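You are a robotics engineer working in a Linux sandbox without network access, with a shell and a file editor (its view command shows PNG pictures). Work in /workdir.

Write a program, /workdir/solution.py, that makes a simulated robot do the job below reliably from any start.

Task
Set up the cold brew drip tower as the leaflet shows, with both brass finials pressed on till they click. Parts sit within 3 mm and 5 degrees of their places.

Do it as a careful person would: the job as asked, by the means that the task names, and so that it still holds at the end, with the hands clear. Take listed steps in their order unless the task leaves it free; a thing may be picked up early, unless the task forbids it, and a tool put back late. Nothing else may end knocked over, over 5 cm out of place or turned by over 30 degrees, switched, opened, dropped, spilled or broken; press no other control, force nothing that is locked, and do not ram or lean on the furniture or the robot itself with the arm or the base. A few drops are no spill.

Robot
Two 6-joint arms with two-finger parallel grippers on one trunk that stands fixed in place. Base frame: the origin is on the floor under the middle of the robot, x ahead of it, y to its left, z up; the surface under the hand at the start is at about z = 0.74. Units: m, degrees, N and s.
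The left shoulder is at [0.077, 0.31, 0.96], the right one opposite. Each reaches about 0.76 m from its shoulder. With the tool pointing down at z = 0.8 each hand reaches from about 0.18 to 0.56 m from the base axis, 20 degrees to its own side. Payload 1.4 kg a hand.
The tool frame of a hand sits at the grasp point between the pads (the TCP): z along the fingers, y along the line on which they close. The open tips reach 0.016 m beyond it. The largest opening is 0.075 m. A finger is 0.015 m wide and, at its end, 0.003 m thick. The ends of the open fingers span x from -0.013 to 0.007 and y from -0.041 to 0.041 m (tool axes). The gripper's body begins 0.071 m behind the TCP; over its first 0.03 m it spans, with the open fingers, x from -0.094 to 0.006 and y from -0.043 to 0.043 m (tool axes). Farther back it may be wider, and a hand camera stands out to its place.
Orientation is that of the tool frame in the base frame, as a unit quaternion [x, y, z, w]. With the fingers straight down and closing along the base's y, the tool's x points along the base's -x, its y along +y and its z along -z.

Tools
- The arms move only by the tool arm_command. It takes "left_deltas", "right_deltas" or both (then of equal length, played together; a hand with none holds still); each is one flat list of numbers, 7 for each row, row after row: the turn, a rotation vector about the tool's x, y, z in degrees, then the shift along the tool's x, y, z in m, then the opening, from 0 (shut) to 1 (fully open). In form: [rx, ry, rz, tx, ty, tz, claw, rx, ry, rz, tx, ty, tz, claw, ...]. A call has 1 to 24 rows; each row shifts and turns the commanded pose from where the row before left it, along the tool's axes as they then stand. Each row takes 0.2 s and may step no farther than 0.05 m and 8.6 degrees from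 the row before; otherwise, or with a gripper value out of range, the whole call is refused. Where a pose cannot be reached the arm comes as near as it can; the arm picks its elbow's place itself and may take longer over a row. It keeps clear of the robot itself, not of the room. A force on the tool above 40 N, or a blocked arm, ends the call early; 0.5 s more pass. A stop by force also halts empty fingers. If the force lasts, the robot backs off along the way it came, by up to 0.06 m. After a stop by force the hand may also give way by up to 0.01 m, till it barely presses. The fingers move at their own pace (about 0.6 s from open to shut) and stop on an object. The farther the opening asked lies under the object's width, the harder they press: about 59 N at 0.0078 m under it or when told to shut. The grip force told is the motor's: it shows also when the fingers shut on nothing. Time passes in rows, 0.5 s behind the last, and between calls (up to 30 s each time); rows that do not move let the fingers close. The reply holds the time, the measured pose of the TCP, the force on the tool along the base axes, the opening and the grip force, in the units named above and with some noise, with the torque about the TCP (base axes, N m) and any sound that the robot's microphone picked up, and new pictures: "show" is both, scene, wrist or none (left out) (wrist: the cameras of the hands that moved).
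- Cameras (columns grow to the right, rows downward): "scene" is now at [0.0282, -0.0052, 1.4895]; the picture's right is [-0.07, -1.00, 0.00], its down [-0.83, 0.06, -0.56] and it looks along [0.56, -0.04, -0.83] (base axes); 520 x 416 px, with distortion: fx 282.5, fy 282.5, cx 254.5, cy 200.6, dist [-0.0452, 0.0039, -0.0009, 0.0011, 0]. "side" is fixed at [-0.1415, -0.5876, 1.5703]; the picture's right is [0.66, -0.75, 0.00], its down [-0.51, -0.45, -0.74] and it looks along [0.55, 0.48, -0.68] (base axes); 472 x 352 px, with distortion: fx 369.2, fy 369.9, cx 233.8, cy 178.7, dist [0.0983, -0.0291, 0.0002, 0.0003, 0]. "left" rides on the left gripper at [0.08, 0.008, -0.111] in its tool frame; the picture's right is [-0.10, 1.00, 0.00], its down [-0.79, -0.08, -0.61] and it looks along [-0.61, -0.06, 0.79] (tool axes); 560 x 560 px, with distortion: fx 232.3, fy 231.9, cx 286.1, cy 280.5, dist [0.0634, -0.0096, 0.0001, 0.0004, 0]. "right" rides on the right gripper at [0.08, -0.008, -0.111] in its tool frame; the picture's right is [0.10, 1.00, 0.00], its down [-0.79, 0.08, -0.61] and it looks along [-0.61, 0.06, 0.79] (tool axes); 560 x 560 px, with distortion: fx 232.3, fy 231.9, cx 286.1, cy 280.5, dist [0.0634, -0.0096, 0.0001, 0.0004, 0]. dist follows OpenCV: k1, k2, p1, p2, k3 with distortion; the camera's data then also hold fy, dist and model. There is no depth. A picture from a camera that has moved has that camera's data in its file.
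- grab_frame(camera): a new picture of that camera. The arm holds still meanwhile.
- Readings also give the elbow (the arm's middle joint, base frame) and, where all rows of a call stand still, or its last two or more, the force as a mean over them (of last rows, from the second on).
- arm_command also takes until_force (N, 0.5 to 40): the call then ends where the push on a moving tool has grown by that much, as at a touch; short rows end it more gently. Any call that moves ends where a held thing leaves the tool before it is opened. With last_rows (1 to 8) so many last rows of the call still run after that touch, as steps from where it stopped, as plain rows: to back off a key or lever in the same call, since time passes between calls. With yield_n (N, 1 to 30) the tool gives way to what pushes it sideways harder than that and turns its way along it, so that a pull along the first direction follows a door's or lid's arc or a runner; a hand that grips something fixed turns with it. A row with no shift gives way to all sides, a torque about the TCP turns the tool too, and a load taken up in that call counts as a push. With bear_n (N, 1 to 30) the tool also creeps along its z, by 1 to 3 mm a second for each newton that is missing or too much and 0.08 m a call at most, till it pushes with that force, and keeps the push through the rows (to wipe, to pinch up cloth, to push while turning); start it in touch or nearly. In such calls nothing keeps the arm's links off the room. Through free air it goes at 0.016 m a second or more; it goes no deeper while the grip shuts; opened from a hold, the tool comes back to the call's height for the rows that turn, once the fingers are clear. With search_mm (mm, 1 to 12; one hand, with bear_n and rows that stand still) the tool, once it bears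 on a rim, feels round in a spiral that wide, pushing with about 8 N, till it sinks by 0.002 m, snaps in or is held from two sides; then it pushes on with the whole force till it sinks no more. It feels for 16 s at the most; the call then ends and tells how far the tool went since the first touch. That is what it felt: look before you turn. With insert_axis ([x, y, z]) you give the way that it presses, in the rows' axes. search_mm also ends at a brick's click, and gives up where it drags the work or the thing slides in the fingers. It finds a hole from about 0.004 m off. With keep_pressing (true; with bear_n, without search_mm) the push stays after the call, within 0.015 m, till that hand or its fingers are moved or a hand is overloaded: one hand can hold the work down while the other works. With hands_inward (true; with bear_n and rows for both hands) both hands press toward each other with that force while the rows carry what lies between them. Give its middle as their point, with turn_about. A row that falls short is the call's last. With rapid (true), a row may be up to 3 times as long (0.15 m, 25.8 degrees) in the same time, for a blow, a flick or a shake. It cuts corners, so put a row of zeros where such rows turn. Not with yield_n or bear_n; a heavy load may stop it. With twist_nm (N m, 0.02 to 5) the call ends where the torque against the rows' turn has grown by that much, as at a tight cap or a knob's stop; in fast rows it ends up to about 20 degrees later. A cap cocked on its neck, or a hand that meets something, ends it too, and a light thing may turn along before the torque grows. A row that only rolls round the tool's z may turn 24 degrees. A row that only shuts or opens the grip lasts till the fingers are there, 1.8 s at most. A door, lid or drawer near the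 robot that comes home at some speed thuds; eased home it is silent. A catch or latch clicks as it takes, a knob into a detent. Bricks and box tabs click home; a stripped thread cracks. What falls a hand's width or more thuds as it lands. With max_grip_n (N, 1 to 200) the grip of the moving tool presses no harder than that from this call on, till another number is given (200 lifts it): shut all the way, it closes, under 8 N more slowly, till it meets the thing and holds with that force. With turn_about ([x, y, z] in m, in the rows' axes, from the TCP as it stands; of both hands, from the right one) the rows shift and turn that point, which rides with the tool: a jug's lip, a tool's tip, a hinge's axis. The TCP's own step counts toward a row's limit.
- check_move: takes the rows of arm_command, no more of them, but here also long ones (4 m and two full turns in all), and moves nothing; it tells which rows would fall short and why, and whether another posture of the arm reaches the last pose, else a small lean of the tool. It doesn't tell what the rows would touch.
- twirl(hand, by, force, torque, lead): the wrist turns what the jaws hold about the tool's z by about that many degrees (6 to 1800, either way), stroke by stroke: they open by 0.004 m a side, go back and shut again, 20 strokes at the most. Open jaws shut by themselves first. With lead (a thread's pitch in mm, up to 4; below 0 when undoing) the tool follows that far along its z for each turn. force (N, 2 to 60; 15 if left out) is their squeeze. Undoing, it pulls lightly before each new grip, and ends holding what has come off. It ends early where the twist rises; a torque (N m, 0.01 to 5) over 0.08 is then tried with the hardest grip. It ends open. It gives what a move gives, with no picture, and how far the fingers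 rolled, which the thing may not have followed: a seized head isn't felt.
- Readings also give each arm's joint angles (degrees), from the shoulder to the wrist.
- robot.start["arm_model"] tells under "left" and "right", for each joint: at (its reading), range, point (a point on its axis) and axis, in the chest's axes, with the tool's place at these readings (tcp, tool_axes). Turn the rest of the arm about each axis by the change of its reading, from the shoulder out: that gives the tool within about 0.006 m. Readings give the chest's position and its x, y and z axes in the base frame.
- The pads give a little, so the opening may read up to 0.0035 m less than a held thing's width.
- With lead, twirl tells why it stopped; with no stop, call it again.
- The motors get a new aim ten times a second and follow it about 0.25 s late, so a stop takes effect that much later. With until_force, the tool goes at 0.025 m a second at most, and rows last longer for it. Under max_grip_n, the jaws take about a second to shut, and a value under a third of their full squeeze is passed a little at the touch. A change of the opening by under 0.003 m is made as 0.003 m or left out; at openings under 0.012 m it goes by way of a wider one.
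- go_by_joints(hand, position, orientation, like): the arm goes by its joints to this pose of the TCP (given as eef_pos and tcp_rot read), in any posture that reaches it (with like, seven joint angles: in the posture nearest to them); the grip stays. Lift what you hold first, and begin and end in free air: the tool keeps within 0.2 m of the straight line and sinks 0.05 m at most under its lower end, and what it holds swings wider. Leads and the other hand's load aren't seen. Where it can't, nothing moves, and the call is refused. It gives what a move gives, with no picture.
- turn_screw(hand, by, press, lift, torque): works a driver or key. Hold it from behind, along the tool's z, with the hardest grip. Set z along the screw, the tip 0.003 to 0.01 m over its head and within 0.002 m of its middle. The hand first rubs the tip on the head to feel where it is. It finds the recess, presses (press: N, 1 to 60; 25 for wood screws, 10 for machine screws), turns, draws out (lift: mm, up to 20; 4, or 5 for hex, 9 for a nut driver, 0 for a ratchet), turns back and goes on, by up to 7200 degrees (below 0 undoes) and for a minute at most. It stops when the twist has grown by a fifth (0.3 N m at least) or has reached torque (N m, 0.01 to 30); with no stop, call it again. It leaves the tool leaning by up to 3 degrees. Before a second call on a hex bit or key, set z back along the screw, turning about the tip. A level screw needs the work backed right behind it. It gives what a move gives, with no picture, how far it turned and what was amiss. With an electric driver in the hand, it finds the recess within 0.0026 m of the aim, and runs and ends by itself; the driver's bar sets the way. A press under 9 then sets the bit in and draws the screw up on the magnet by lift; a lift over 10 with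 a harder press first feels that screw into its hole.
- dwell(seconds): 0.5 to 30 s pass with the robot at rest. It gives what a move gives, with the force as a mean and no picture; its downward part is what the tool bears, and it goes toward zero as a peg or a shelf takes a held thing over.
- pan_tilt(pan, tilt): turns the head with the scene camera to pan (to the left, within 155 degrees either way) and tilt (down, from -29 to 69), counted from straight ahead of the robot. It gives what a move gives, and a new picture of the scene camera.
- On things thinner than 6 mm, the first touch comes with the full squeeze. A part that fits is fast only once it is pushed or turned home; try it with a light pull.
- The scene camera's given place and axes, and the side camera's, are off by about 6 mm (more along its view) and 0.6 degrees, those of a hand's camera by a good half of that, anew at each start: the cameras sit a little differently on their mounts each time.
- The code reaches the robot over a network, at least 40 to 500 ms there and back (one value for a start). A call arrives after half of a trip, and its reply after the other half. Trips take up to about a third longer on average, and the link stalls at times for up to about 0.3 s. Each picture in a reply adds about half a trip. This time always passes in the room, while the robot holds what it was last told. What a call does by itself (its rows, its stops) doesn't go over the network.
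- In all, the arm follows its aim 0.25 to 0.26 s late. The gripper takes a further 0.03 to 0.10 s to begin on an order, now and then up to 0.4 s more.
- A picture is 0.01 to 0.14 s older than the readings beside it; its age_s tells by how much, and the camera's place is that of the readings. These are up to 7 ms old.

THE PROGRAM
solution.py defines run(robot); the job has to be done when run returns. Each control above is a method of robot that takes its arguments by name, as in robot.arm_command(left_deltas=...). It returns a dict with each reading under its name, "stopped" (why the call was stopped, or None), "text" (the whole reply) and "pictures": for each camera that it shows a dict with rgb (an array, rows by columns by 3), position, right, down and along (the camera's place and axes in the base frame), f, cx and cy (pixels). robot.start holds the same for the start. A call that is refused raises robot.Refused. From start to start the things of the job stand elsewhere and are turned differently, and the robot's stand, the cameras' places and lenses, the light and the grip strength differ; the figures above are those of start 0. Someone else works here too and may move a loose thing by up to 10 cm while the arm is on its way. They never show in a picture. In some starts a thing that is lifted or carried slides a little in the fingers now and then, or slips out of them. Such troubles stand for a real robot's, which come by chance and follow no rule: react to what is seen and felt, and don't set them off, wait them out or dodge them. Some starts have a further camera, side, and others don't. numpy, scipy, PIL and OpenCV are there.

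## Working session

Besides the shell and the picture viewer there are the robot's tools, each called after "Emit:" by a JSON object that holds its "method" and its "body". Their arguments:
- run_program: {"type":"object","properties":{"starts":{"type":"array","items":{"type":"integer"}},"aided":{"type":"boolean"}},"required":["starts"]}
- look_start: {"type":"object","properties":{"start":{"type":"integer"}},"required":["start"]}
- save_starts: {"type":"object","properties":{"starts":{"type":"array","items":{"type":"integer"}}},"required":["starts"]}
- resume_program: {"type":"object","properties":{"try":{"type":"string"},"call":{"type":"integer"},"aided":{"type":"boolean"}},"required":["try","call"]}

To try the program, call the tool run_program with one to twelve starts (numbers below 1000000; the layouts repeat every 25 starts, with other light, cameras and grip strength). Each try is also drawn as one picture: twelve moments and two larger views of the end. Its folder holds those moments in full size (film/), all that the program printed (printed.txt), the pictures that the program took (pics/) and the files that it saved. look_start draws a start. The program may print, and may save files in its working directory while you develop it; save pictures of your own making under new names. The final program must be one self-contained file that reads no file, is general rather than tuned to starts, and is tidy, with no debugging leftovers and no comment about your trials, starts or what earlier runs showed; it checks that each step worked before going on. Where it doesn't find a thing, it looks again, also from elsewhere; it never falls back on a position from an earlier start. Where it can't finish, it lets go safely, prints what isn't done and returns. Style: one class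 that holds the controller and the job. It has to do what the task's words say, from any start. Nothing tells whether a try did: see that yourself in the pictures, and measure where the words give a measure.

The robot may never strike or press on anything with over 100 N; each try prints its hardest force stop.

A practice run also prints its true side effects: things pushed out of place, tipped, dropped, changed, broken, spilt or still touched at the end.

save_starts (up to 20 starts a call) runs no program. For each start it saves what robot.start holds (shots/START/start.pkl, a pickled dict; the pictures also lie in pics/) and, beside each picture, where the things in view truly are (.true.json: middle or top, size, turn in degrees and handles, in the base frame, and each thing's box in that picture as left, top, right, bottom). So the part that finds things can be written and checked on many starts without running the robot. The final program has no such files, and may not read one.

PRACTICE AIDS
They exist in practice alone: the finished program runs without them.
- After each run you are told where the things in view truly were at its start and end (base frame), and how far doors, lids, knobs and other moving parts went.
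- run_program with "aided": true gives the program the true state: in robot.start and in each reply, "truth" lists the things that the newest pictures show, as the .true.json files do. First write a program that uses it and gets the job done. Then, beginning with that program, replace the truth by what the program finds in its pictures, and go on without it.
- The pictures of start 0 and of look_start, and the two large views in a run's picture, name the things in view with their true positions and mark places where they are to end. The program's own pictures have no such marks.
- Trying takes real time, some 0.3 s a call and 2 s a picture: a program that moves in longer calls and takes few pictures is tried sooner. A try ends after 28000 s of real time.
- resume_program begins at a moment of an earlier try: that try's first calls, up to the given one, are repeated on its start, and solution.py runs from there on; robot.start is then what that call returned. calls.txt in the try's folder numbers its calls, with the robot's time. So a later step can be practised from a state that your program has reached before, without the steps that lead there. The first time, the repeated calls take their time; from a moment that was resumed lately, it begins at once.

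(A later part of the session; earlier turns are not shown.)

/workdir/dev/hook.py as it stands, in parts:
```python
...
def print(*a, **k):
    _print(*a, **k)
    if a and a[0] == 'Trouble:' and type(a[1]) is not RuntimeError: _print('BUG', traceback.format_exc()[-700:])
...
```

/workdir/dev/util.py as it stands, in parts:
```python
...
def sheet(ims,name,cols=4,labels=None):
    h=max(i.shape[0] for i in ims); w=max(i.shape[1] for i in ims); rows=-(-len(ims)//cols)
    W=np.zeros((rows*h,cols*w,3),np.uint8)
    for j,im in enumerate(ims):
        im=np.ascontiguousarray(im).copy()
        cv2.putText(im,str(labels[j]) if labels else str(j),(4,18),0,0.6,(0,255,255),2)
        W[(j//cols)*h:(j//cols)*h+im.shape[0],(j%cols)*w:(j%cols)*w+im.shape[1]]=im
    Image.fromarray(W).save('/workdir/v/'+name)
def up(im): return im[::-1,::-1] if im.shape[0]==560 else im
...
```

Emit:
{"method": "run_program", "body": {"starts": [212,213,214,215,216,217,218,219,220,221,222,223], "aided": false}}

```text
start 212: the program ran to its end; ended at 877 s after 436 calls; force stops 0; side effects: none; picture: runs/032_start212/film.png
truly, at the start (base frame, m): drip tower base middle [0.487, -0.025, 0.758], turned -91.0 degrees; long pillar middle [0.615, 0.32, 0.812], turned -90.0 degrees; long pillar middle [0.615, 0.26, 0.812], turned -90.0 degrees; holder plate middle [0.405, 0.23, 0.761], turned -90.0 degrees; short pillar middle [0.615, 0.2, 0.8], turned -90.0 degrees; short pillar middle [0.615, 0.14, 0.8], turned -90.0 degrees; holder plate middle [0.52, 0.23, 0.761], turned -90.0 degrees; small carafe middle [0.593, -0.343, 0.786], turned -94.0 degrees; grounds chamber middle [0.507, -0.212, 0.774], turned -94.0 degrees; stem filter middle [0.501, -0.297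, 0.783], turned -94.0 degrees; water chamber middle [0.601, -0.223, 0.803], turned -94.0 degrees; chamber lid middle [0.495, -0.379, 0.76], turned -94.0 degrees; brass finial middle [0.429, -0.247, 0.758], turned -94.0 degrees; brass finial middle [0.424, -0.326, 0.758], turned -94.0 degrees; tower frame tray middle [0.5, 0.23, 0.748], turned -90.0 degrees; tower glass tray middle [0.521, -0.293, 0.762], turned -94.0 degrees
truly, at the end (base frame, m): drip tower base middle [0.487, -0.025, 0.758], turned -91.0 degrees; long pillar middle [0.486, -0.1, 0.83], turned -133.0 degrees; long pillar middle [0.489, 0.05, 0.83], turned -116.0 degrees; holder plate middle [0.488, -0.024, 0.982], turned -91.0 degrees; short pillar middle [0.486, -0.1, 0.943], turned -120.0 degrees; short pillar middle [0.49, 0.05, 0.943], turned -109.0 degrees; holder plate middle [0.488, -0.024, 0.882], turned -91.0 degrees; small carafe middle [0.488, -0.024, 0.804], turned -63.0 degrees; grounds chamber middle [0.488, -0.024, 0.891], turned -71.0 degrees; stem filter middle [0.488, -0.024, 0.904], turned -62.0 degrees; water chamber middle [0.489, -0.024, 1.006], turned -72.0 degrees; chamber lid middle [0.488, -0.024, 1.072], turned -49.0 degrees; brass finial middle [0.49, 0.05, 1.002], turned -66.0 degrees; brass finial middle [0.486, -0.1, 1.002], turned -65.0 degrees; tower frame tray middle [0.5, 0.23, 0.748], turned -90.0 degrees; tower glass tray middle [0.521, -0.293, 0.762], turned -94.0 degrees

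start 213: the program ran to its end; ended at 699 s after 447 calls; force stops 0; side effects: none; picture: runs/032_start213/film.png
truly, at the start (base frame, m): drip tower base middle [0.529, 0.015, 0.758], turned -85.0 degrees; long pillar middle [0.622, 0.359, 0.812], turned -97.0 degrees; long pillar middle [0.615, 0.299, 0.812], turned -97.0 degrees; holder plate middle [0.403, 0.296, 0.761], turned -97.0 degrees; short pillar middle [0.607, 0.24, 0.8], turned -97.0 degrees; short pillar middle [0.599, 0.18, 0.8], turned -97.0 degrees; holder plate middle [0.517, 0.282, 0.761], turned -97.0 degrees; small carafe middle [0.575, -0.285, 0.786], turned -90.0 degrees; grounds chamber middle [0.48, -0.16, 0.774], turned -90.0 degrees; stem filter middle [0.48, -0.245, 0.783], turned -90.0 degrees; water chamber middle [0.575, -0.165, 0.803], turned -90.0 degrees; chamber lid middle [0.48, -0.328, 0.76], turned -90.0 degrees; brass finial middle [0.405, -0.2, 0.758], turned -90.0 degrees; brass finial middle [0.405, -0.28, 0.758], turned -90.0 degrees; tower frame tray middle [0.497, 0.284, 0.748], turned -97.0 degrees; tower glass tray middle [0.5, -0.24, 0.762], turned -90.0 degrees
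truly, at the end (base frame, m): drip tower base middle [0.529, 0.015, 0.758], turned -85.0 degrees; long pillar middle [0.523, 0.09, 0.83], turned -124.0 degrees; long pillar middle [0.536, -0.06, 0.83], turned -129.0 degrees; holder plate middle [0.53, 0.016, 0.982], turned -85.0 degrees; short pillar middle [0.536, -0.06, 0.943], turned -124.0 degrees; short pillar middle [0.523, 0.09, 0.943], turned -111.0 degrees; holder plate middle [0.529, 0.015, 0.882], turned -85.0 degrees; small carafe middle [0.53, 0.015, 0.804], turned -58.0 degrees; grounds chamber middle [0.53, 0.016, 0.891], turned -75.0 degrees; stem filter middle [0.529, 0.016, 0.904], turned -65.0 degrees; water chamber middle [0.53, 0.016, 1.006], turned -70.0 degrees; chamber lid middle [0.529, 0.016, 1.072], turned -48.0 degrees; brass finial middle [0.523, 0.09, 1.002], turned -62.0 degrees; brass finial middle [0.536, -0.06, 1.002], turned -70.0 degrees; tower frame tray middle [0.497, 0.284, 0.748], turned -97.0 degrees; tower glass tray middle [0.499, -0.24, 0.762], turned -90.0 degrees

start 214: the program ran to its end; ended at 715 s after 442 calls; force stops 0; side effects: none; picture: runs/032_start214/film.png
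truly, at the start (base frame, m): drip tower base middle [0.5, -0.03, 0.758], turned -90.0 degrees; long pillar middle [0.613, 0.317, 0.812], turned -94.0 degrees; long pillar middle [0.609, 0.257, 0.812], turned -94.0 degrees; holder plate middle [0.397, 0.242, 0.761], turned -94.0 degrees; short pillar middle [0.604, 0.197, 0.8], turned -94.0 degrees; short pillar middle [0.6, 0.137, 0.8], turned -94.0 degrees; holder plate middle [0.512, 0.234, 0.761], turned -94.0 degrees; small carafe middle [0.576, -0.334, 0.786], turned -94.0 degrees; grounds chamber middle [0.49, -0.203, 0.774], turned -94.0 degrees; stem filter middle [0.484, -0.287, 0.783], turned -94.0 degrees; water chamber middle [0.584, -0.214, 0.803], turned -94.0 degrees; chamber lid middle [0.478, -0.37, 0.76], turned -94.0 degrees; brass finial middle [0.412, -0.237, 0.758], turned -94.0 degrees; brass finial middle [0.407, -0.317, 0.758], turned -94.0 degrees; tower frame tray middle [0.492, 0.235, 0.748], turned -94.0 degrees; tower glass tray middle [0.504, -0.284, 0.762], turned -94.0 degrees
truly, at the end (base frame, m): drip tower base middle [0.5, -0.03, 0.758], turned -90.0 degrees; long pillar middle [0.5, 0.045, 0.83], turned -122.0 degrees; long pillar middle [0.5, -0.105, 0.83], turned -133.0 degrees; holder plate middle [0.501, -0.031, 0.982], turned -90.0 degrees; short pillar middle [0.5, -0.105, 0.943], turned -127.0 degrees; short pillar middle [0.5, 0.045, 0.943], turned -104.0 degrees; holder plate middle [0.5, -0.03, 0.882], turned -90.0 degrees; small carafe middle [0.5, -0.029, 0.804], turned -65.0 degrees; grounds chamber middle [0.501, -0.029, 0.891], turned -79.0 degrees; stem filter middle [0.501, -0.028, 0.904], turned -70.0 degrees; water chamber middle [0.501, -0.03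, 1.006], turned -75.0 degrees; chamber lid middle [0.5, -0.029, 1.072], turned -50.0 degrees; brass finial middle [0.5, -0.105, 1.002], turned -80.0 degrees; brass finial middle [0.5, 0.045, 1.002], turned -54.0 degrees; tower glass tray middle [0.504, -0.284, 0.762], turned -94.0 degrees; tower frame tray middle [0.492, 0.235, 0.748], turned -94.0 degrees

start 215: the program ran to its end; ended at 826 s after 428 calls; force stops 0; side effects: none; picture: runs/032_start215/film.png
truly, at the start (base frame, m): drip tower base middle [0.483, -0.134, 0.758], turned -80.0 degrees; long pillar middle [0.612, 0.216, 0.812], turned -91.0 degrees; long pillar middle [0.611, 0.156, 0.812], turned -91.0 degrees; holder plate middle [0.4, 0.129, 0.761], turned -91.0 degrees; short pillar middle [0.61, 0.096, 0.8], turned -91.0 degrees; short pillar middle [0.609, 0.036, 0.8], turned -91.0 degrees; holder plate middle [0.515, 0.127, 0.761], turned -91.0 degrees; small carafe middle [0.587, -0.437, 0.786], turned -89.0 degrees; grounds chamber middle [0.49, -0.314, 0.774], turned -89.0 degrees; stem filter middle [0.491, -0.399, 0.783], turned -89.0 degrees; water chamber middle [0.585, -0.317, 0.803], turned -89.0 degrees; chamber lid middle [0.493, -0.482, 0.76], turned -89.0 degrees; brass finial middle [0.415, -0.356, 0.758], turned -89.0 degrees; brass finial middle [0.417, -0.436, 0.758], turned -89.0 degrees; tower frame tray middle [0.495, 0.128, 0.748], turned -91.0 degrees; tower glass tray middle [0.511, -0.394, 0.762], turned -89.0 degrees
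truly, at the end (base frame, m): drip tower base middle [0.483, -0.134, 0.758], turned -80.0 degrees; long pillar middle [0.496, -0.208, 0.83], turned -131.0 degrees; long pillar middle [0.47, -0.06, 0.83], turned -113.0 degrees; holder plate middle [0.484, -0.133, 0.982], turned -80.0 degrees; short pillar middle [0.496, -0.208, 0.943], turned -125.0 degrees; short pillar middle [0.471, -0.06, 0.943], turned -108.0 degrees; holder plate middle [0.483, -0.134, 0.882], turned -80.0 degrees; small carafe middle [0.484, -0.134, 0.804], turned -51.0 degrees; grounds chamber middle [0.483, -0.133, 0.891], turned -63.0 degrees; stem filter middle [0.484, -0.132, 0.904], turned -60.0 degrees; water chamber middle [0.483, -0.133, 1.006], turned -72.0 degrees; chamber lid middle [0.483, -0.134, 1.072], turned -49.0 degrees; brass finial middle [0.471, -0.06, 1.002], turned -49.0 degrees; brass finial middle [0.496, -0.208, 1.002], turned -58.0 degrees; tower glass tray middle [0.511, -0.393, 0.762], turned -89.0 degrees; tower frame tray middle [0.495, 0.128, 0.748], turned -91.0 degrees

start 216: the program ran to its end; ended at 642 s after 423 calls; force stops 0; side effects: none; picture: runs/032_start216/film.png
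truly, at the start (base frame, m): drip tower base middle [0.408, -0.123, 0.758], turned -87.0 degrees; long pillar middle [0.513, 0.223, 0.812], turned -89.0 degrees; long pillar middle [0.513, 0.163, 0.812], turned -89.0 degrees; holder plate middle [0.304, 0.131, 0.761], turned -89.0 degrees; short pillar middle [0.514, 0.103, 0.8], turned -89.0 degrees; short pillar middle [0.515, 0.043, 0.8], turned -89.0 degrees; holder plate middle [0.419, 0.132, 0.761], turned -89.0 degrees; small carafe middle [0.478, -0.426, 0.786], turned -87.0 degrees; grounds chamber middle [0.376, -0.307, 0.774], turned -87.0 degrees; stem filter middle [0.381, -0.391, 0.783], turned -87.0 degrees; water chamber middle [0.471, -0.306, 0.803], turned -87.0 degrees; chamber lid middle [0.386, -0.474, 0.76], turned -87.0 degrees; brass finial middle [0.303, -0.351, 0.758], turned -87.0 degrees; brass finial middle [0.308, -0.431, 0.758], turned -87.0 degrees; tower frame tray middle [0.399, 0.132, 0.748], turned -89.0 degrees; tower glass tray middle [0.401, -0.385, 0.762], turned -87.0 degrees
truly, at the end (base frame, m): drip tower base middle [0.408, -0.123, 0.758], turned -87.0 degrees; long pillar middle [0.412, -0.198, 0.83], turned -129.0 degrees; long pillar middle [0.404, -0.048, 0.83], turned -116.0 degrees; holder plate middle [0.408, -0.122, 0.982], turned -87.0 degrees; short pillar middle [0.412, -0.197, 0.943], turned -127.0 degrees; short pillar middle [0.404, -0.048, 0.943], turned -104.0 degrees; holder plate middle [0.408, -0.123, 0.882], turned -87.0 degrees; small carafe middle [0.408, -0.122, 0.804], turned -52.0 degrees; grounds chamber middle [0.409, -0.122, 0.891], turned -52.0 degrees; stem filter middle [0.408, -0.123, 0.904], turned -48.0 degrees; water chamber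 middle [0.409, -0.122, 1.006], turned -64.0 degrees; chamber lid middle [0.409, -0.122, 1.072], turned -35.0 degrees; brass finial middle [0.412, -0.197, 1.002], turned -25.0 degrees; brass finial middle [0.404, -0.048, 1.002], turned -6.0 degrees; tower glass tray middle [0.4, -0.385, 0.762], turned -87.0 degrees; tower frame tray middle [0.399, 0.132, 0.748], turned -89.0 degrees

start 217: the program ran to its end; ended at 671 s after 424 calls; force stops 0; side effects: none; picture: runs/032_start217/film.png
truly, at the start (base frame, m): drip tower base middle [0.491, -0.085, 0.758], turned -97.0 degrees; long pillar middle [0.609, 0.264, 0.812], turned -91.0 degrees; long pillar middle [0.608, 0.204, 0.812], turned -91.0 degrees; holder plate middle [0.397, 0.179, 0.761], turned -91.0 degrees; short pillar middle [0.606, 0.144, 0.8], turned -91.0 degrees; short pillar middle [0.605, 0.084, 0.8], turned -91.0 degrees; holder plate middle [0.512, 0.176, 0.761], turned -91.0 degrees; small carafe middle [0.59, -0.387, 0.786], turned -89.0 degrees; grounds chamber middle [0.492, -0.264, 0.774], turned -89.0 degrees; stem filter middle [0.494, -0.349, 0.783], turned -89.0 degrees; water chamber middle [0.588, -0.267, 0.803], turned -89.0 degrees; chamber lid middle [0.496, -0.432, 0.76], turned -89.0 degrees; brass finial middle [0.418, -0.306, 0.758], turned -89.0 degrees; brass finial middle [0.42, -0.386, 0.758], turned -89.0 degrees; tower glass tray middle [0.514, -0.344, 0.762], turned -89.0 degrees; tower frame tray middle [0.492, 0.177, 0.748], turned -91.0 degrees
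truly, at the end (base frame, m): drip tower base middle [0.491, -0.085, 0.758], turned -97.0 degrees; long pillar middle [0.482, -0.16, 0.83], turned -133.0 degrees; long pillar middle [0.5, -0.011, 0.83], turned -109.0 degrees; holder plate middle [0.491, -0.085, 0.982], turned -97.0 degrees; short pillar middle [0.482, -0.16, 0.943], turned -124.0 degrees; short pillar middle [0.5, -0.01, 0.943], turned -106.0 degrees; holder plate middle [0.491, -0.085, 0.882], turned -97.0 degrees; small carafe middle [0.491, -0.085, 0.804], turned -57.0 degrees; grounds chamber middle [0.491, -0.084, 0.891], turned -70.0 degrees; stem filter middle [0.491, -0.084, 0.904], turned -53.0 degrees; water chamber middle [0.491, -0.085, 1.006], turned -73.0 degrees; chamber lid middle [0.491, -0.084, 1.072], turned -53.0 degrees; brass finial middle [0.5, -0.01, 1.002], turned -53.0 degrees; brass finial middle [0.482, -0.16, 1.002], turned -55.0 degrees; tower glass tray middle [0.514, -0.343, 0.762], turned -89.0 degrees; tower frame tray middle [0.492, 0.177, 0.748], turned -91.0 degrees

start 218: the program ran to its end; ended at 773 s after 461 calls; force stops 0; side effects: none; picture: runs/032_start218/film.png
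truly, at the start (base frame, m): drip tower base middle [0.467, -0.131, 0.758], turned -95.0 degrees; long pillar middle [0.56, 0.224, 0.812], turned -89.0 degrees; long pillar middle [0.561, 0.164, 0.812], turned -89.0 degrees; holder plate middle [0.351, 0.131, 0.761], turned -89.0 degrees; short pillar middle [0.561, 0.104, 0.8], turned -89.0 degrees; short pillar middle [0.562, 0.044, 0.8], turned -89.0 degrees; holder plate middle [0.466, 0.132, 0.761], turned -89.0 degrees; small carafe middle [0.522, -0.434, 0.786], turned -87.0 degrees; grounds chamber middle [0.42, -0.315, 0.774], turned -87.0 degrees; stem filter middle [0.425, -0.4, 0.783], turned -87.0 degrees; water chamber middle [0.516, -0.314, 0.803], turned -87.0 degrees; chamber lid middle [0.43, -0.482, 0.76], turned -87.0 degrees; brass finial middle [0.348, -0.359, 0.758], turned -87.0 degrees; brass finial middle [0.352, -0.439, 0.758], turned -87.0 degrees; tower glass tray middle [0.445, -0.393, 0.762], turned -87.0 degrees; tower frame tray middle [0.446, 0.132, 0.748], turned -89.0 degrees
truly, at the end (base frame, m): drip tower base middle [0.467, -0.131, 0.758], turned -95.0 degrees; long pillar middle [0.46, -0.206, 0.83], turned -140.0 degrees; long pillar middle [0.473, -0.057, 0.83], turned -123.0 degrees; holder plate middle [0.467, -0.131, 0.982], turned -95.0 degrees; short pillar middle [0.46, -0.206, 0.943], turned -119.0 degrees; short pillar middle [0.473, -0.056, 0.943], turned -110.0 degrees; holder plate middle [0.467, -0.131, 0.882], turned -95.0 degrees; small carafe middle [0.467, -0.13, 0.804], turned -45.0 degrees; grounds chamber middle [0.467, -0.13, 0.891], turned -58.0 degrees; stem filter middle [0.468, -0.13, 0.904], turned -49.0 degrees; water chamber middle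 [0.467, -0.13, 1.006], turned -61.0 degrees; chamber lid middle [0.466, -0.13, 1.072], turned -38.0 degrees; brass finial middle [0.46, -0.206, 1.002], turned -54.0 degrees; brass finial middle [0.473, -0.056, 1.002], turned -28.0 degrees; tower glass tray middle [0.445, -0.393, 0.762], turned -87.0 degrees; tower frame tray middle [0.446, 0.132, 0.748], turned -89.0 degrees
Trouble: the right arm was stopped: stopped in row 7 (right hand): the held thing left the tool; the commanded pose is now the measured one

start 219: the program ran to its end; ended at 661 s after 445 calls; force stops 0; side effects: none; picture: runs/032_start219/film.png
truly, at the start (base frame, m): drip tower base middle [0.485, -0.025, 0.758], turned -96.0 degrees; long pillar middle [0.615, 0.32, 0.812], turned -90.0 degrees; long pillar middle [0.615, 0.26, 0.812], turned -90.0 degrees; holder plate middle [0.405, 0.23, 0.761], turned -90.0 degrees; short pillar middle [0.615, 0.2, 0.8], turned -90.0 degrees; short pillar middle [0.615, 0.14, 0.8], turned -90.0 degrees; holder plate middle [0.52, 0.23, 0.761], turned -90.0 degrees; small carafe middle [0.578, -0.326, 0.786], turned -88.0 degrees; grounds chamber middle [0.478, -0.205, 0.774], turned -88.0 degrees; stem filter middle [0.481, -0.29, 0.783], turned -88.0 degrees; water chamber middle [0.573, -0.207, 0.803], turned -88.0 degrees; chamber lid middle [0.484, -0.373, 0.76], turned -88.0 degrees; brass finial middle [0.404, -0.249, 0.758], turned -88.0 degrees; brass finial middle [0.408, -0.328, 0.758], turned -88.0 degrees; tower glass tray middle [0.501, -0.285, 0.762], turned -88.0 degrees; tower frame tray middle [0.5, 0.23, 0.748], turned -90.0 degrees
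truly, at the end (base frame, m): drip tower base middle [0.485, -0.025, 0.758], turned -96.0 degrees; long pillar middle [0.493, 0.049, 0.83], turned -120.0 degrees; long pillar middle [0.478, -0.1, 0.83], turned -132.0 degrees; holder plate middle [0.486, -0.025, 0.982], turned -96.0 degrees; short pillar middle [0.478, -0.1, 0.943], turned -132.0 degrees; short pillar middle [0.493, 0.05, 0.943], turned -97.0 degrees; holder plate middle [0.485, -0.025, 0.882], turned -96.0 degrees; small carafe middle [0.485, -0.026, 0.804], turned -49.0 degrees; grounds chamber middle [0.485, -0.024, 0.891], turned -68.0 degrees; stem filter middle [0.486, -0.023, 0.904], turned -62.0 degrees; water chamber middle [0.485, -0.024, 1.006], turned -69.0 degrees; chamber lid middle [0.484, -0.025, 1.072], turned -47.0 degrees; brass finial middle [0.478, -0.1, 1.002], turned -75.0 degrees; brass finial middle [0.493, 0.05, 1.002], turned -38.0 degrees; tower glass tray middle [0.5, -0.285, 0.762], turned -88.0 degrees; tower frame tray middle [0.5, 0.23, 0.748], turned -90.0 degrees

start 220: the program ran to its end; ended at 680 s after 414 calls; force stops 0; side effects: none; picture: runs/032_start220/film.png
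truly, at the start (base frame, m): drip tower base middle [0.46, -0.077, 0.758], turned -83.0 degrees; long pillar middle [0.565, 0.273, 0.812], turned -88.0 degrees; long pillar middle [0.567, 0.213, 0.812], turned -88.0 degrees; holder plate middle [0.358, 0.177, 0.761], turned -88.0 degrees; short pillar middle [0.569, 0.153, 0.8], turned -88.0 degrees; short pillar middle [0.57, 0.093, 0.8], turned -88.0 degrees; holder plate middle [0.473, 0.18, 0.761], turned -88.0 degrees; small carafe middle [0.525, -0.385, 0.786], turned -90.0 degrees; grounds chamber middle [0.43, -0.26, 0.774], turned -90.0 degrees; stem filter middle [0.43, -0.345, 0.783], turned -90.0 degrees; water chamber middle [0.525, -0.265, 0.803], turned -90.0 degrees; chamber lid middle [0.43, -0.428, 0.76], turned -90.0 degrees; brass finial middle [0.355, -0.3, 0.758], turned -90.0 degrees; brass finial middle [0.355, -0.38, 0.758], turned -90.0 degrees; tower glass tray middle [0.45, -0.34, 0.762], turned -90.0 degrees; tower frame tray middle [0.453, 0.18, 0.748], turned -88.0 degrees
truly, at the end (base frame, m): drip tower base middle [0.46, -0.077, 0.758], turned -83.0 degrees; long pillar middle [0.47, -0.152, 0.83], turned -135.0 degrees; long pillar middle [0.451, -0.003, 0.83], turned -116.0 degrees; holder plate middle [0.46, -0.077, 0.982], turned -83.0 degrees; short pillar middle [0.47, -0.152, 0.943], turned -115.0 degrees; short pillar middle [0.451, -0.003, 0.943], turned -99.0 degrees; holder plate middle [0.46, -0.077, 0.882], turned -83.0 degrees; small carafe middle [0.46, -0.077, 0.804], turned -49.0 degrees; grounds chamber middle [0.461, -0.077, 0.891], turned -66.0 degrees; stem filter middle [0.46, -0.076, 0.904], turned -52.0 degrees; water chamber middle [0.459, -0.077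, 1.006], turned -69.0 degrees; chamber lid middle [0.459, -0.076, 1.072], turned -47.0 degrees; brass finial middle [0.47, -0.152, 1.002], turned -81.0 degrees; brass finial middle [0.451, -0.003, 1.002], turned -34.0 degrees; tower glass tray middle [0.45, -0.34, 0.762], turned -90.0 degrees; tower frame tray middle [0.453, 0.18, 0.748], turned -88.0 degrees

start 221: the program ran to its end; ended at 797 s after 443 calls; force stops 0; side effects: none; picture: runs/032_start221/film.png
truly, at the start (base frame, m): drip tower base middle [0.494, -0.036, 0.758], turned -91.0 degrees; long pillar middle [0.609, 0.322, 0.812], turned -91.0 degrees; long pillar middle [0.609, 0.262, 0.812], turned -91.0 degrees; holder plate middle [0.399, 0.234, 0.761], turned -91.0 degrees; short pillar middle [0.608, 0.202, 0.8], turned -91.0 degrees; short pillar middle [0.608, 0.142, 0.8], turned -91.0 degrees; holder plate middle [0.514, 0.233, 0.761], turned -91.0 degrees; small carafe middle [0.579, -0.33, 0.786], turned -87.0 degrees; grounds chamber middle [0.477, -0.211, 0.774], turned -87.0 degrees; stem filter middle [0.482, -0.296, 0.783], turned -87.0 degrees; water chamber middle [0.572, -0.21, 0.803], turned -87.0 degrees; chamber lid middle [0.486, -0.379, 0.76], turned -87.0 degrees; brass finial middle [0.404, -0.255, 0.758], turned -87.0 degrees; brass finial middle [0.409, -0.335, 0.758], turned -87.0 degrees; tower glass tray middle [0.501, -0.29, 0.762], turned -87.0 degrees; tower frame tray middle [0.494, 0.234, 0.748], turned -91.0 degrees
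truly, at the end (base frame, m): drip tower base middle [0.494, -0.036, 0.758], turned -91.0 degrees; long pillar middle [0.493, -0.111, 0.83], turned -129.0 degrees; long pillar middle [0.496, 0.039, 0.83], turned -113.0 degrees; holder plate middle [0.494, -0.036, 0.982], turned -91.0 degrees; short pillar middle [0.493, -0.11, 0.943], turned -120.0 degrees; short pillar middle [0.496, 0.039, 0.943], turned -108.0 degrees; holder plate middle [0.495, -0.036, 0.882], turned -91.0 degrees; small carafe middle [0.494, -0.035, 0.804], turned -50.0 degrees; grounds chamber middle [0.495, -0.035, 0.891], turned -52.0 degrees; stem filter middle [0.495, -0.036, 0.904], turned -63.0 degrees; water chamber middle [0.494, -0.035, 1.006], turned -69.0 degrees; chamber lid middle [0.493, -0.035, 1.072], turned -46.0 degrees; brass finial middle [0.493, -0.11, 1.002], turned -78.0 degrees; brass finial middle [0.496, 0.039, 1.002], turned -38.0 degrees; tower glass tray middle [0.501, -0.29, 0.762], turned -87.0 degrees; tower frame tray middle [0.493, 0.234, 0.748], turned -91.0 degrees
Trouble: the grounds chamber is not where it should be

start 222: the program ran to its end; ended at 648 s after 440 calls; force stops 0; side effects: none; picture: runs/032_start222/film.png
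truly, at the start (base frame, m): drip tower base middle [0.473, -0.018, 0.758], turned -92.0 degrees; long pillar middle [0.565, 0.32, 0.812], turned -90.0 degrees; long pillar middle [0.565, 0.26, 0.812], turned -90.0 degrees; holder plate middle [0.355, 0.23, 0.761], turned -90.0 degrees; short pillar middle [0.565, 0.2, 0.8], turned -90.0 degrees; short pillar middle [0.565, 0.14, 0.8], turned -90.0 degrees; holder plate middle [0.47, 0.23, 0.761], turned -90.0 degrees; small carafe middle [0.543, -0.335, 0.786], turned -90.0 degrees; grounds chamber middle [0.449, -0.21, 0.774], turned -90.0 degrees; stem filter middle [0.449, -0.295, 0.783], turned -90.0 degrees; water chamber middle [0.544, -0.215, 0.803], turned -90.0 degrees; chamber lid middle [0.448, -0.378, 0.76], turned -90.0 degrees; brass finial middle [0.374, -0.249, 0.758], turned -90.0 degrees; brass finial middle [0.373, -0.329, 0.758], turned -90.0 degrees; tower glass tray middle [0.469, -0.29, 0.762], turned -90.0 degrees; tower frame tray middle [0.45, 0.23, 0.748], turned -90.0 degrees
truly, at the end (base frame, m): drip tower base middle [0.473, -0.018, 0.758], turned -92.0 degrees; long pillar middle [0.47, -0.093, 0.83], turned -139.0 degrees; long pillar middle [0.476, 0.057, 0.83], turned -119.0 degrees; holder plate middle [0.473, -0.018, 0.982], turned -92.0 degrees; short pillar middle [0.471, -0.093, 0.943], turned -116.0 degrees; short pillar middle [0.476, 0.057, 0.943], turned -103.0 degrees; holder plate middle [0.473, -0.018, 0.882], turned -92.0 degrees; small carafe middle [0.473, -0.017, 0.804], turned -52.0 degrees; grounds chamber middle [0.472, -0.018, 0.891], turned -66.0 degrees; stem filter middle [0.472, -0.018, 0.904], turned -53.0 degrees; water chamber middle [0.474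, -0.017, 1.006], turned -61.0 degrees; chamber lid middle [0.473, -0.018, 1.072], turned -40.0 degrees; brass finial middle [0.476, 0.057, 1.002], turned -63.0 degrees; brass finial middle [0.471, -0.093, 1.002], turned -61.0 degrees; tower glass tray middle [0.468, -0.29, 0.762], turned -90.0 degrees; tower frame tray middle [0.45, 0.23, 0.748], turned -90.0 degrees

start 223: the program ran to its end; ended at 723 s after 445 calls; force stops 0; side effects: none; picture: runs/032_start223/film.png
truly, at the start (base frame, m): drip tower base middle [0.445, -0.029, 0.758], turned -88.0 degrees; long pillar middle [0.556, 0.316, 0.812], turned -92.0 degrees; long pillar middle [0.554, 0.256, 0.812], turned -92.0 degrees; holder plate middle [0.343, 0.233, 0.761], turned -92.0 degrees; short pillar middle [0.552, 0.196, 0.8], turned -92.0 degrees; short pillar middle [0.55, 0.136, 0.8], turned -92.0 degrees; holder plate middle [0.458, 0.229, 0.761], turned -92.0 degrees; small carafe middle [0.525, -0.335, 0.786], turned -90.0 degrees; grounds chamber middle [0.43, -0.21, 0.774], turned -90.0 degrees; stem filter middle [0.43, -0.295, 0.783], turned -90.0 degrees; water chamber middle [0.525, -0.215, 0.803], turned -90.0 degrees; chamber lid middle [0.43, -0.378, 0.76], turned -90.0 degrees; brass finial middle [0.355, -0.25, 0.758], turned -90.0 degrees; brass finial middle [0.355, -0.33, 0.758], turned -90.0 degrees; tower frame tray middle [0.438, 0.23, 0.748], turned -92.0 degrees; tower glass tray middle [0.45, -0.29, 0.762], turned -90.0 degrees
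truly, at the end (base frame, m): drip tower base middle [0.445, -0.029, 0.758], turned -88.0 degrees; long pillar middle [0.442, 0.046, 0.83], turned -133.0 degrees; long pillar middle [0.448, -0.104, 0.83], turned -137.0 degrees; holder plate middle [0.445, -0.029, 0.982], turned -88.0 degrees; short pillar middle [0.448, -0.104, 0.943], turned -129.0 degrees; short pillar middle [0.442, 0.046, 0.943], turned -108.0 degrees; holder plate middle [0.445, -0.028, 0.882], turned -88.0 degrees; small carafe middle [0.446, -0.029, 0.804], turned -29.0 degrees; grounds chamber middle [0.446, -0.028, 0.891], turned -74.0 degrees; stem filter middle [0.446, -0.028, 0.904], turned -60.0 degrees; water chamber middle [0.445, -0.028, 1.006], turned -69.0 degrees; chamber lid middle [0.445, -0.029, 1.072], turned -43.0 degrees; brass finial middle [0.442, 0.046, 1.002], turned -70.0 degrees; brass finial middle [0.448, -0.104, 1.002], turned -43.0 degrees; tower glass tray middle [0.45, -0.29, 0.762], turned -90.0 degrees; tower frame tray middle [0.438, 0.23, 0.748], turned -92.0 degrees
Trouble: the right arm was stopped: stopped in row 4 (right hand): the held thing left the tool; the commanded pose is now the measured one
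```

```bash
cd /workdir; md5sum solution.py runs/032_start212/solution.py runs/032_start223/solution.py; grep -c "truth\|pickle\|open(" solution.py; grep -c "^class " solution.py; cat runs/032_*/printed.txt | grep -v '^\s*$' | cut -c1-110; python3 - <<'E'
import sys,glob,os; sys.path.insert(0,'dev')
from util import *
def crop(f,box=(70,290,130,400),size=(330,269)):
    im=np.array(Image.open(f).convert('RGB')); return cv2.resize(im[box[0]:box[1],box[2]:box[3]],size,interpolation=cv2.INTER_CUBIC)
runs=sorted(glob.glob('runs/032_*'))
sheet([crop(sorted(glob.glob(r+'/pics/*_scene.png'))[-1],(60,305,110,410)) for r in runs],'a.png',4,[r[-3:] for r in runs])
ims=[];lab=[]
for s in (218,221,223):
    fs=sorted(glob.glob(f'runs/032_start{s}/pics/*_scene.png'))[2:]; ns=[int(os.path.basename(f)[:3]) for f in fs]; print(s,ns)
    hand=sorted(glob.glob(f'runs/032_start{s}/pics/*_right.png'))
    k=int(np.argmin(np.diff(ns)))
    last=[f for f in hand if int(os.path.basename(f)[:3])<ns[k+1]][-1]
    ims+=[crop(fs[k],(120,310,190,420)),cv2.resize(np.ascontiguousarray(up(np.array(Image.open(last).convert('RGB')))[170:496,80:480]),(330,269)),crop(fs[k+1],(120,310,190,420))]; lab+=[f'{s} {ns[k]}',f'{s} {os.path.basename(last)[:3]}',f'{s} {ns[k+1]}']
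sheet(ims,'b.png',3,lab)
E
```

```text
00999e4ff11a3267fa3dba513cde126b  solution.py
00999e4ff11a3267fa3dba513cde126b  runs/032_start212/solution.py
00999e4ff11a3267fa3dba513cde126b  runs/032_start223/solution.py
0
1
Trouble: the right arm was stopped: stopped in row 7 (right hand): the held thing left the tool; the commanded
Trouble: the grounds chamber is not where it should be
Trouble: the right arm was stopped: stopped in row 4 (right hand): the held thing left the tool; the commanded
218 [15, 48, 85, 116, 156, 191, 244, 278, 308, 342, 383, 421, 452, 469, 502]
221 [15, 51, 91, 125, 158, 166, 209, 255, 289, 317, 350, 389, 429, 460, 487]
223 [15, 34, 72, 107, 137, 172, 207, 255, 285, 311, 347, 388, 426, 457, 486]
```

View /workdir/v/a.png

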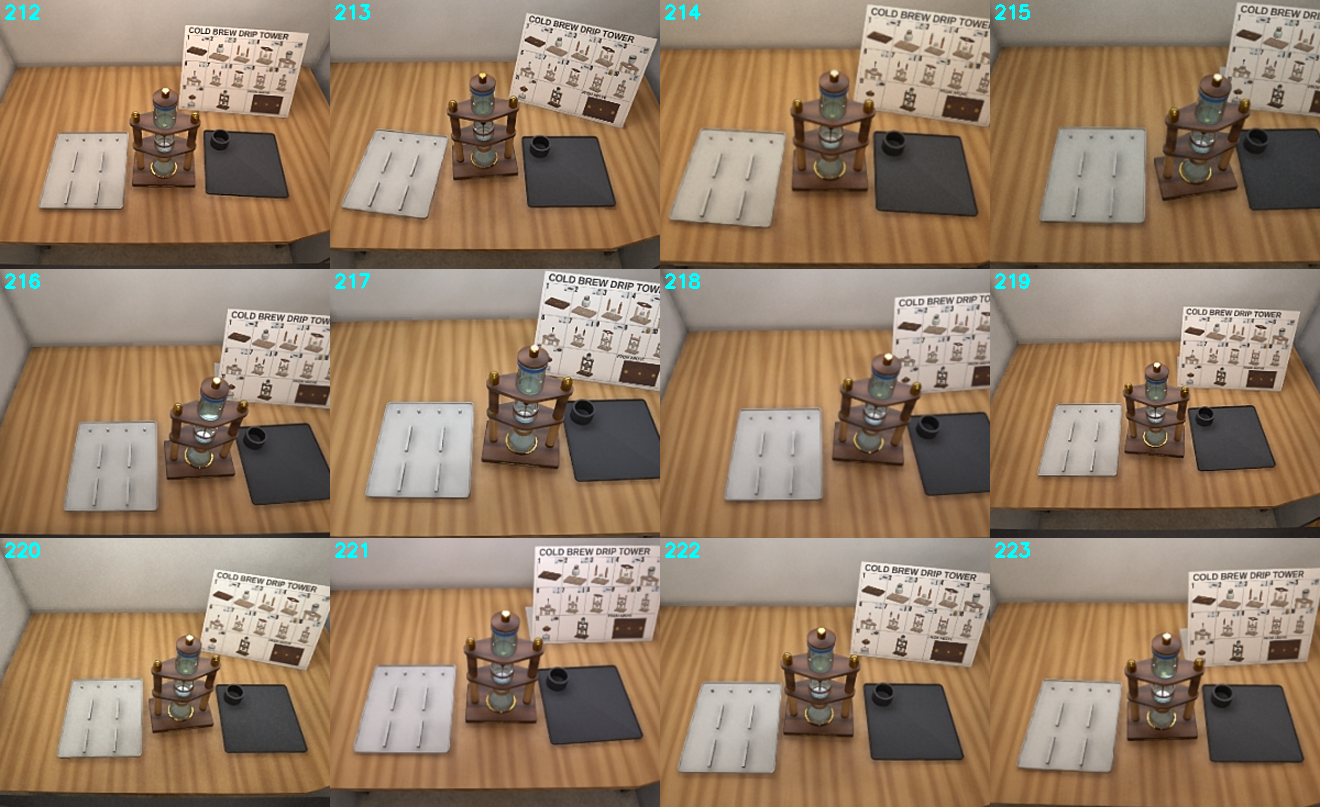

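View /workdir/v/b.png

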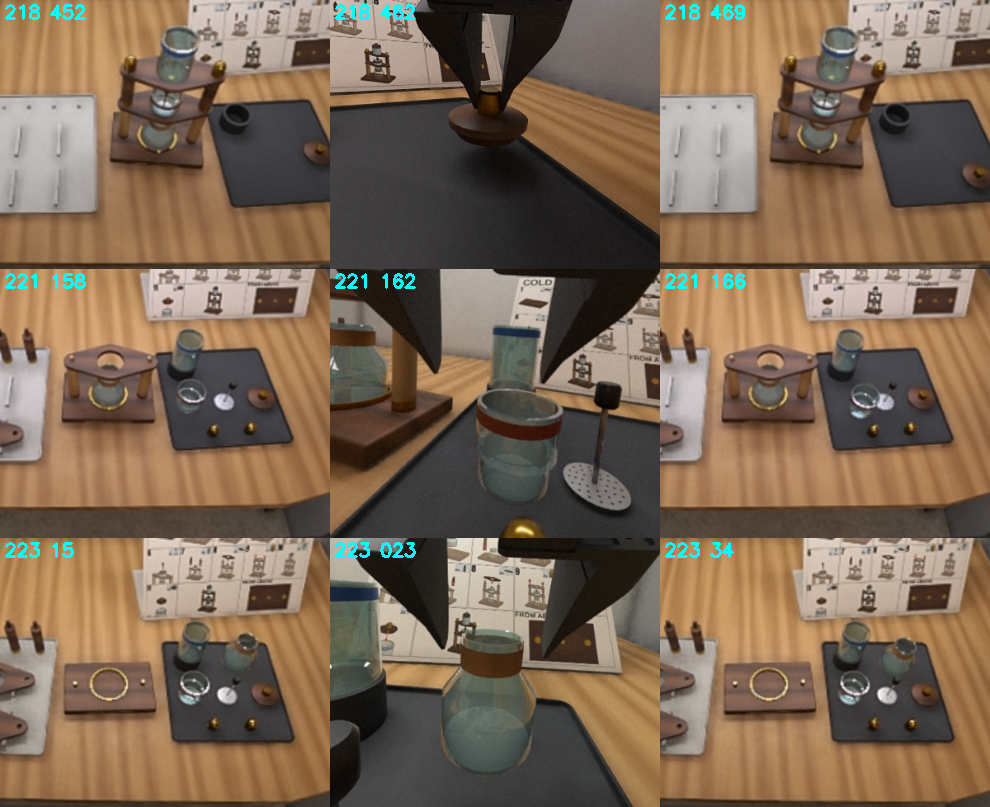

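```bash
cd /workdir && md5sum solution.py dev/final_032.py && cmp solution.py dev/final_032.py && echo identical && python3 -c "import ast;t=ast.parse(open('solution.py').read());print([ (type(n).__name__, n.name) for n in t.body if isinstance(n,(ast.ClassDef,ast.FunctionDef))])" && (grep -nE "truth|pickle|open\(|np\.load|imread" solution.py || echo "no truth or file reads")
```

```text
00999e4ff11a3267fa3dba513cde126b  solution.py
00999e4ff11a3267fa3dba513cde126b  dev/final_032.py
identical
[('FunctionDef', 'pose'), ('FunctionDef', 'turn'), ('FunctionDef', 'inv'), ('FunctionDef', 'apply'), ('FunctionDef', 'exp6'), ('FunctionDef', 'log6'), ('FunctionDef', 'adjoint'), ('FunctionDef', 'shifted'), ('FunctionDef', 'spun'), ('FunctionDef', 'between'), ('FunctionDef', 'waypoints'), ('FunctionDef', 'spread'), ('FunctionDef', 'heading_of'), ('FunctionDef', 'tilt_of'), ('FunctionDef', 'askew'), ('FunctionDef', 'tool_axes'), ('FunctionDef', 'node'), ('FunctionDef', 'world'), ('FunctionDef', 'middle'), ('FunctionDef', 'lineage'), ('FunctionDef', 'attach'), ('FunctionDef', 'circle'), ('FunctionDef', 'hull'), ('FunctionDef', 'rounded'), ('FunctionDef', 'rim'), ('FunctionDef', 'make_shape'), ('FunctionDef', 'pillar_shape'), ('FunctionDef', 'handling'), ('FunctionDef', 'grips'), ('FunctionDef', 'waiting'), ('FunctionDef', 'visible_edges'), ('FunctionDef', 'hidden_by'), ('FunctionDef', 'distance_to'), ('FunctionDef', 'stances'), ('FunctionDef', 'resting'), ('FunctionDef', 'gripper_balls'), ('FunctionDef', 'make_view'), ('FunctionDef', 'camera_pose'), ('FunctionDef', 'pixels'), ('FunctionDef', 'inside'), ('FunctionDef', 'usable'), ('FunctionDef', 'mask_own_gripper'), ('FunctionDef', 'edge_samples'), ('FunctionDef', 'find_edges'), ('FunctionDef', 'edge_equations'), ('FunctionDef', 'fit'),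 ('FunctionDef', 'mean_match'), ('FunctionDef', 'edge_response'), ('FunctionDef', 'guesses'), ('FunctionDef', 'locate'), ('FunctionDef', 'sweep'), ('FunctionDef', 'blank_edges'), ('FunctionDef', 'changes'), ('FunctionDef', 'rays_through'), ('FunctionDef', 'lying_about'), ('FunctionDef', 'level'), ('FunctionDef', 'try_pose'), ('FunctionDef', 'search'), ('FunctionDef', 'side_of'), ('FunctionDef', 'arm_foot'), ('FunctionDef', 'parking'), ('FunctionDef', 'bearing'), ('FunctionDef', 'distance_to_stand'), ('FunctionDef', 'posture'), ('FunctionDef', 'bent'), ('FunctionDef', 'ways'), ('FunctionDef', 'leaning'), ('FunctionDef', 'error_terms'), ('FunctionDef', 'likeness'), ('ClassDef', 'DripTower'), ('FunctionDef', 'run')]
no truth or file reads
```

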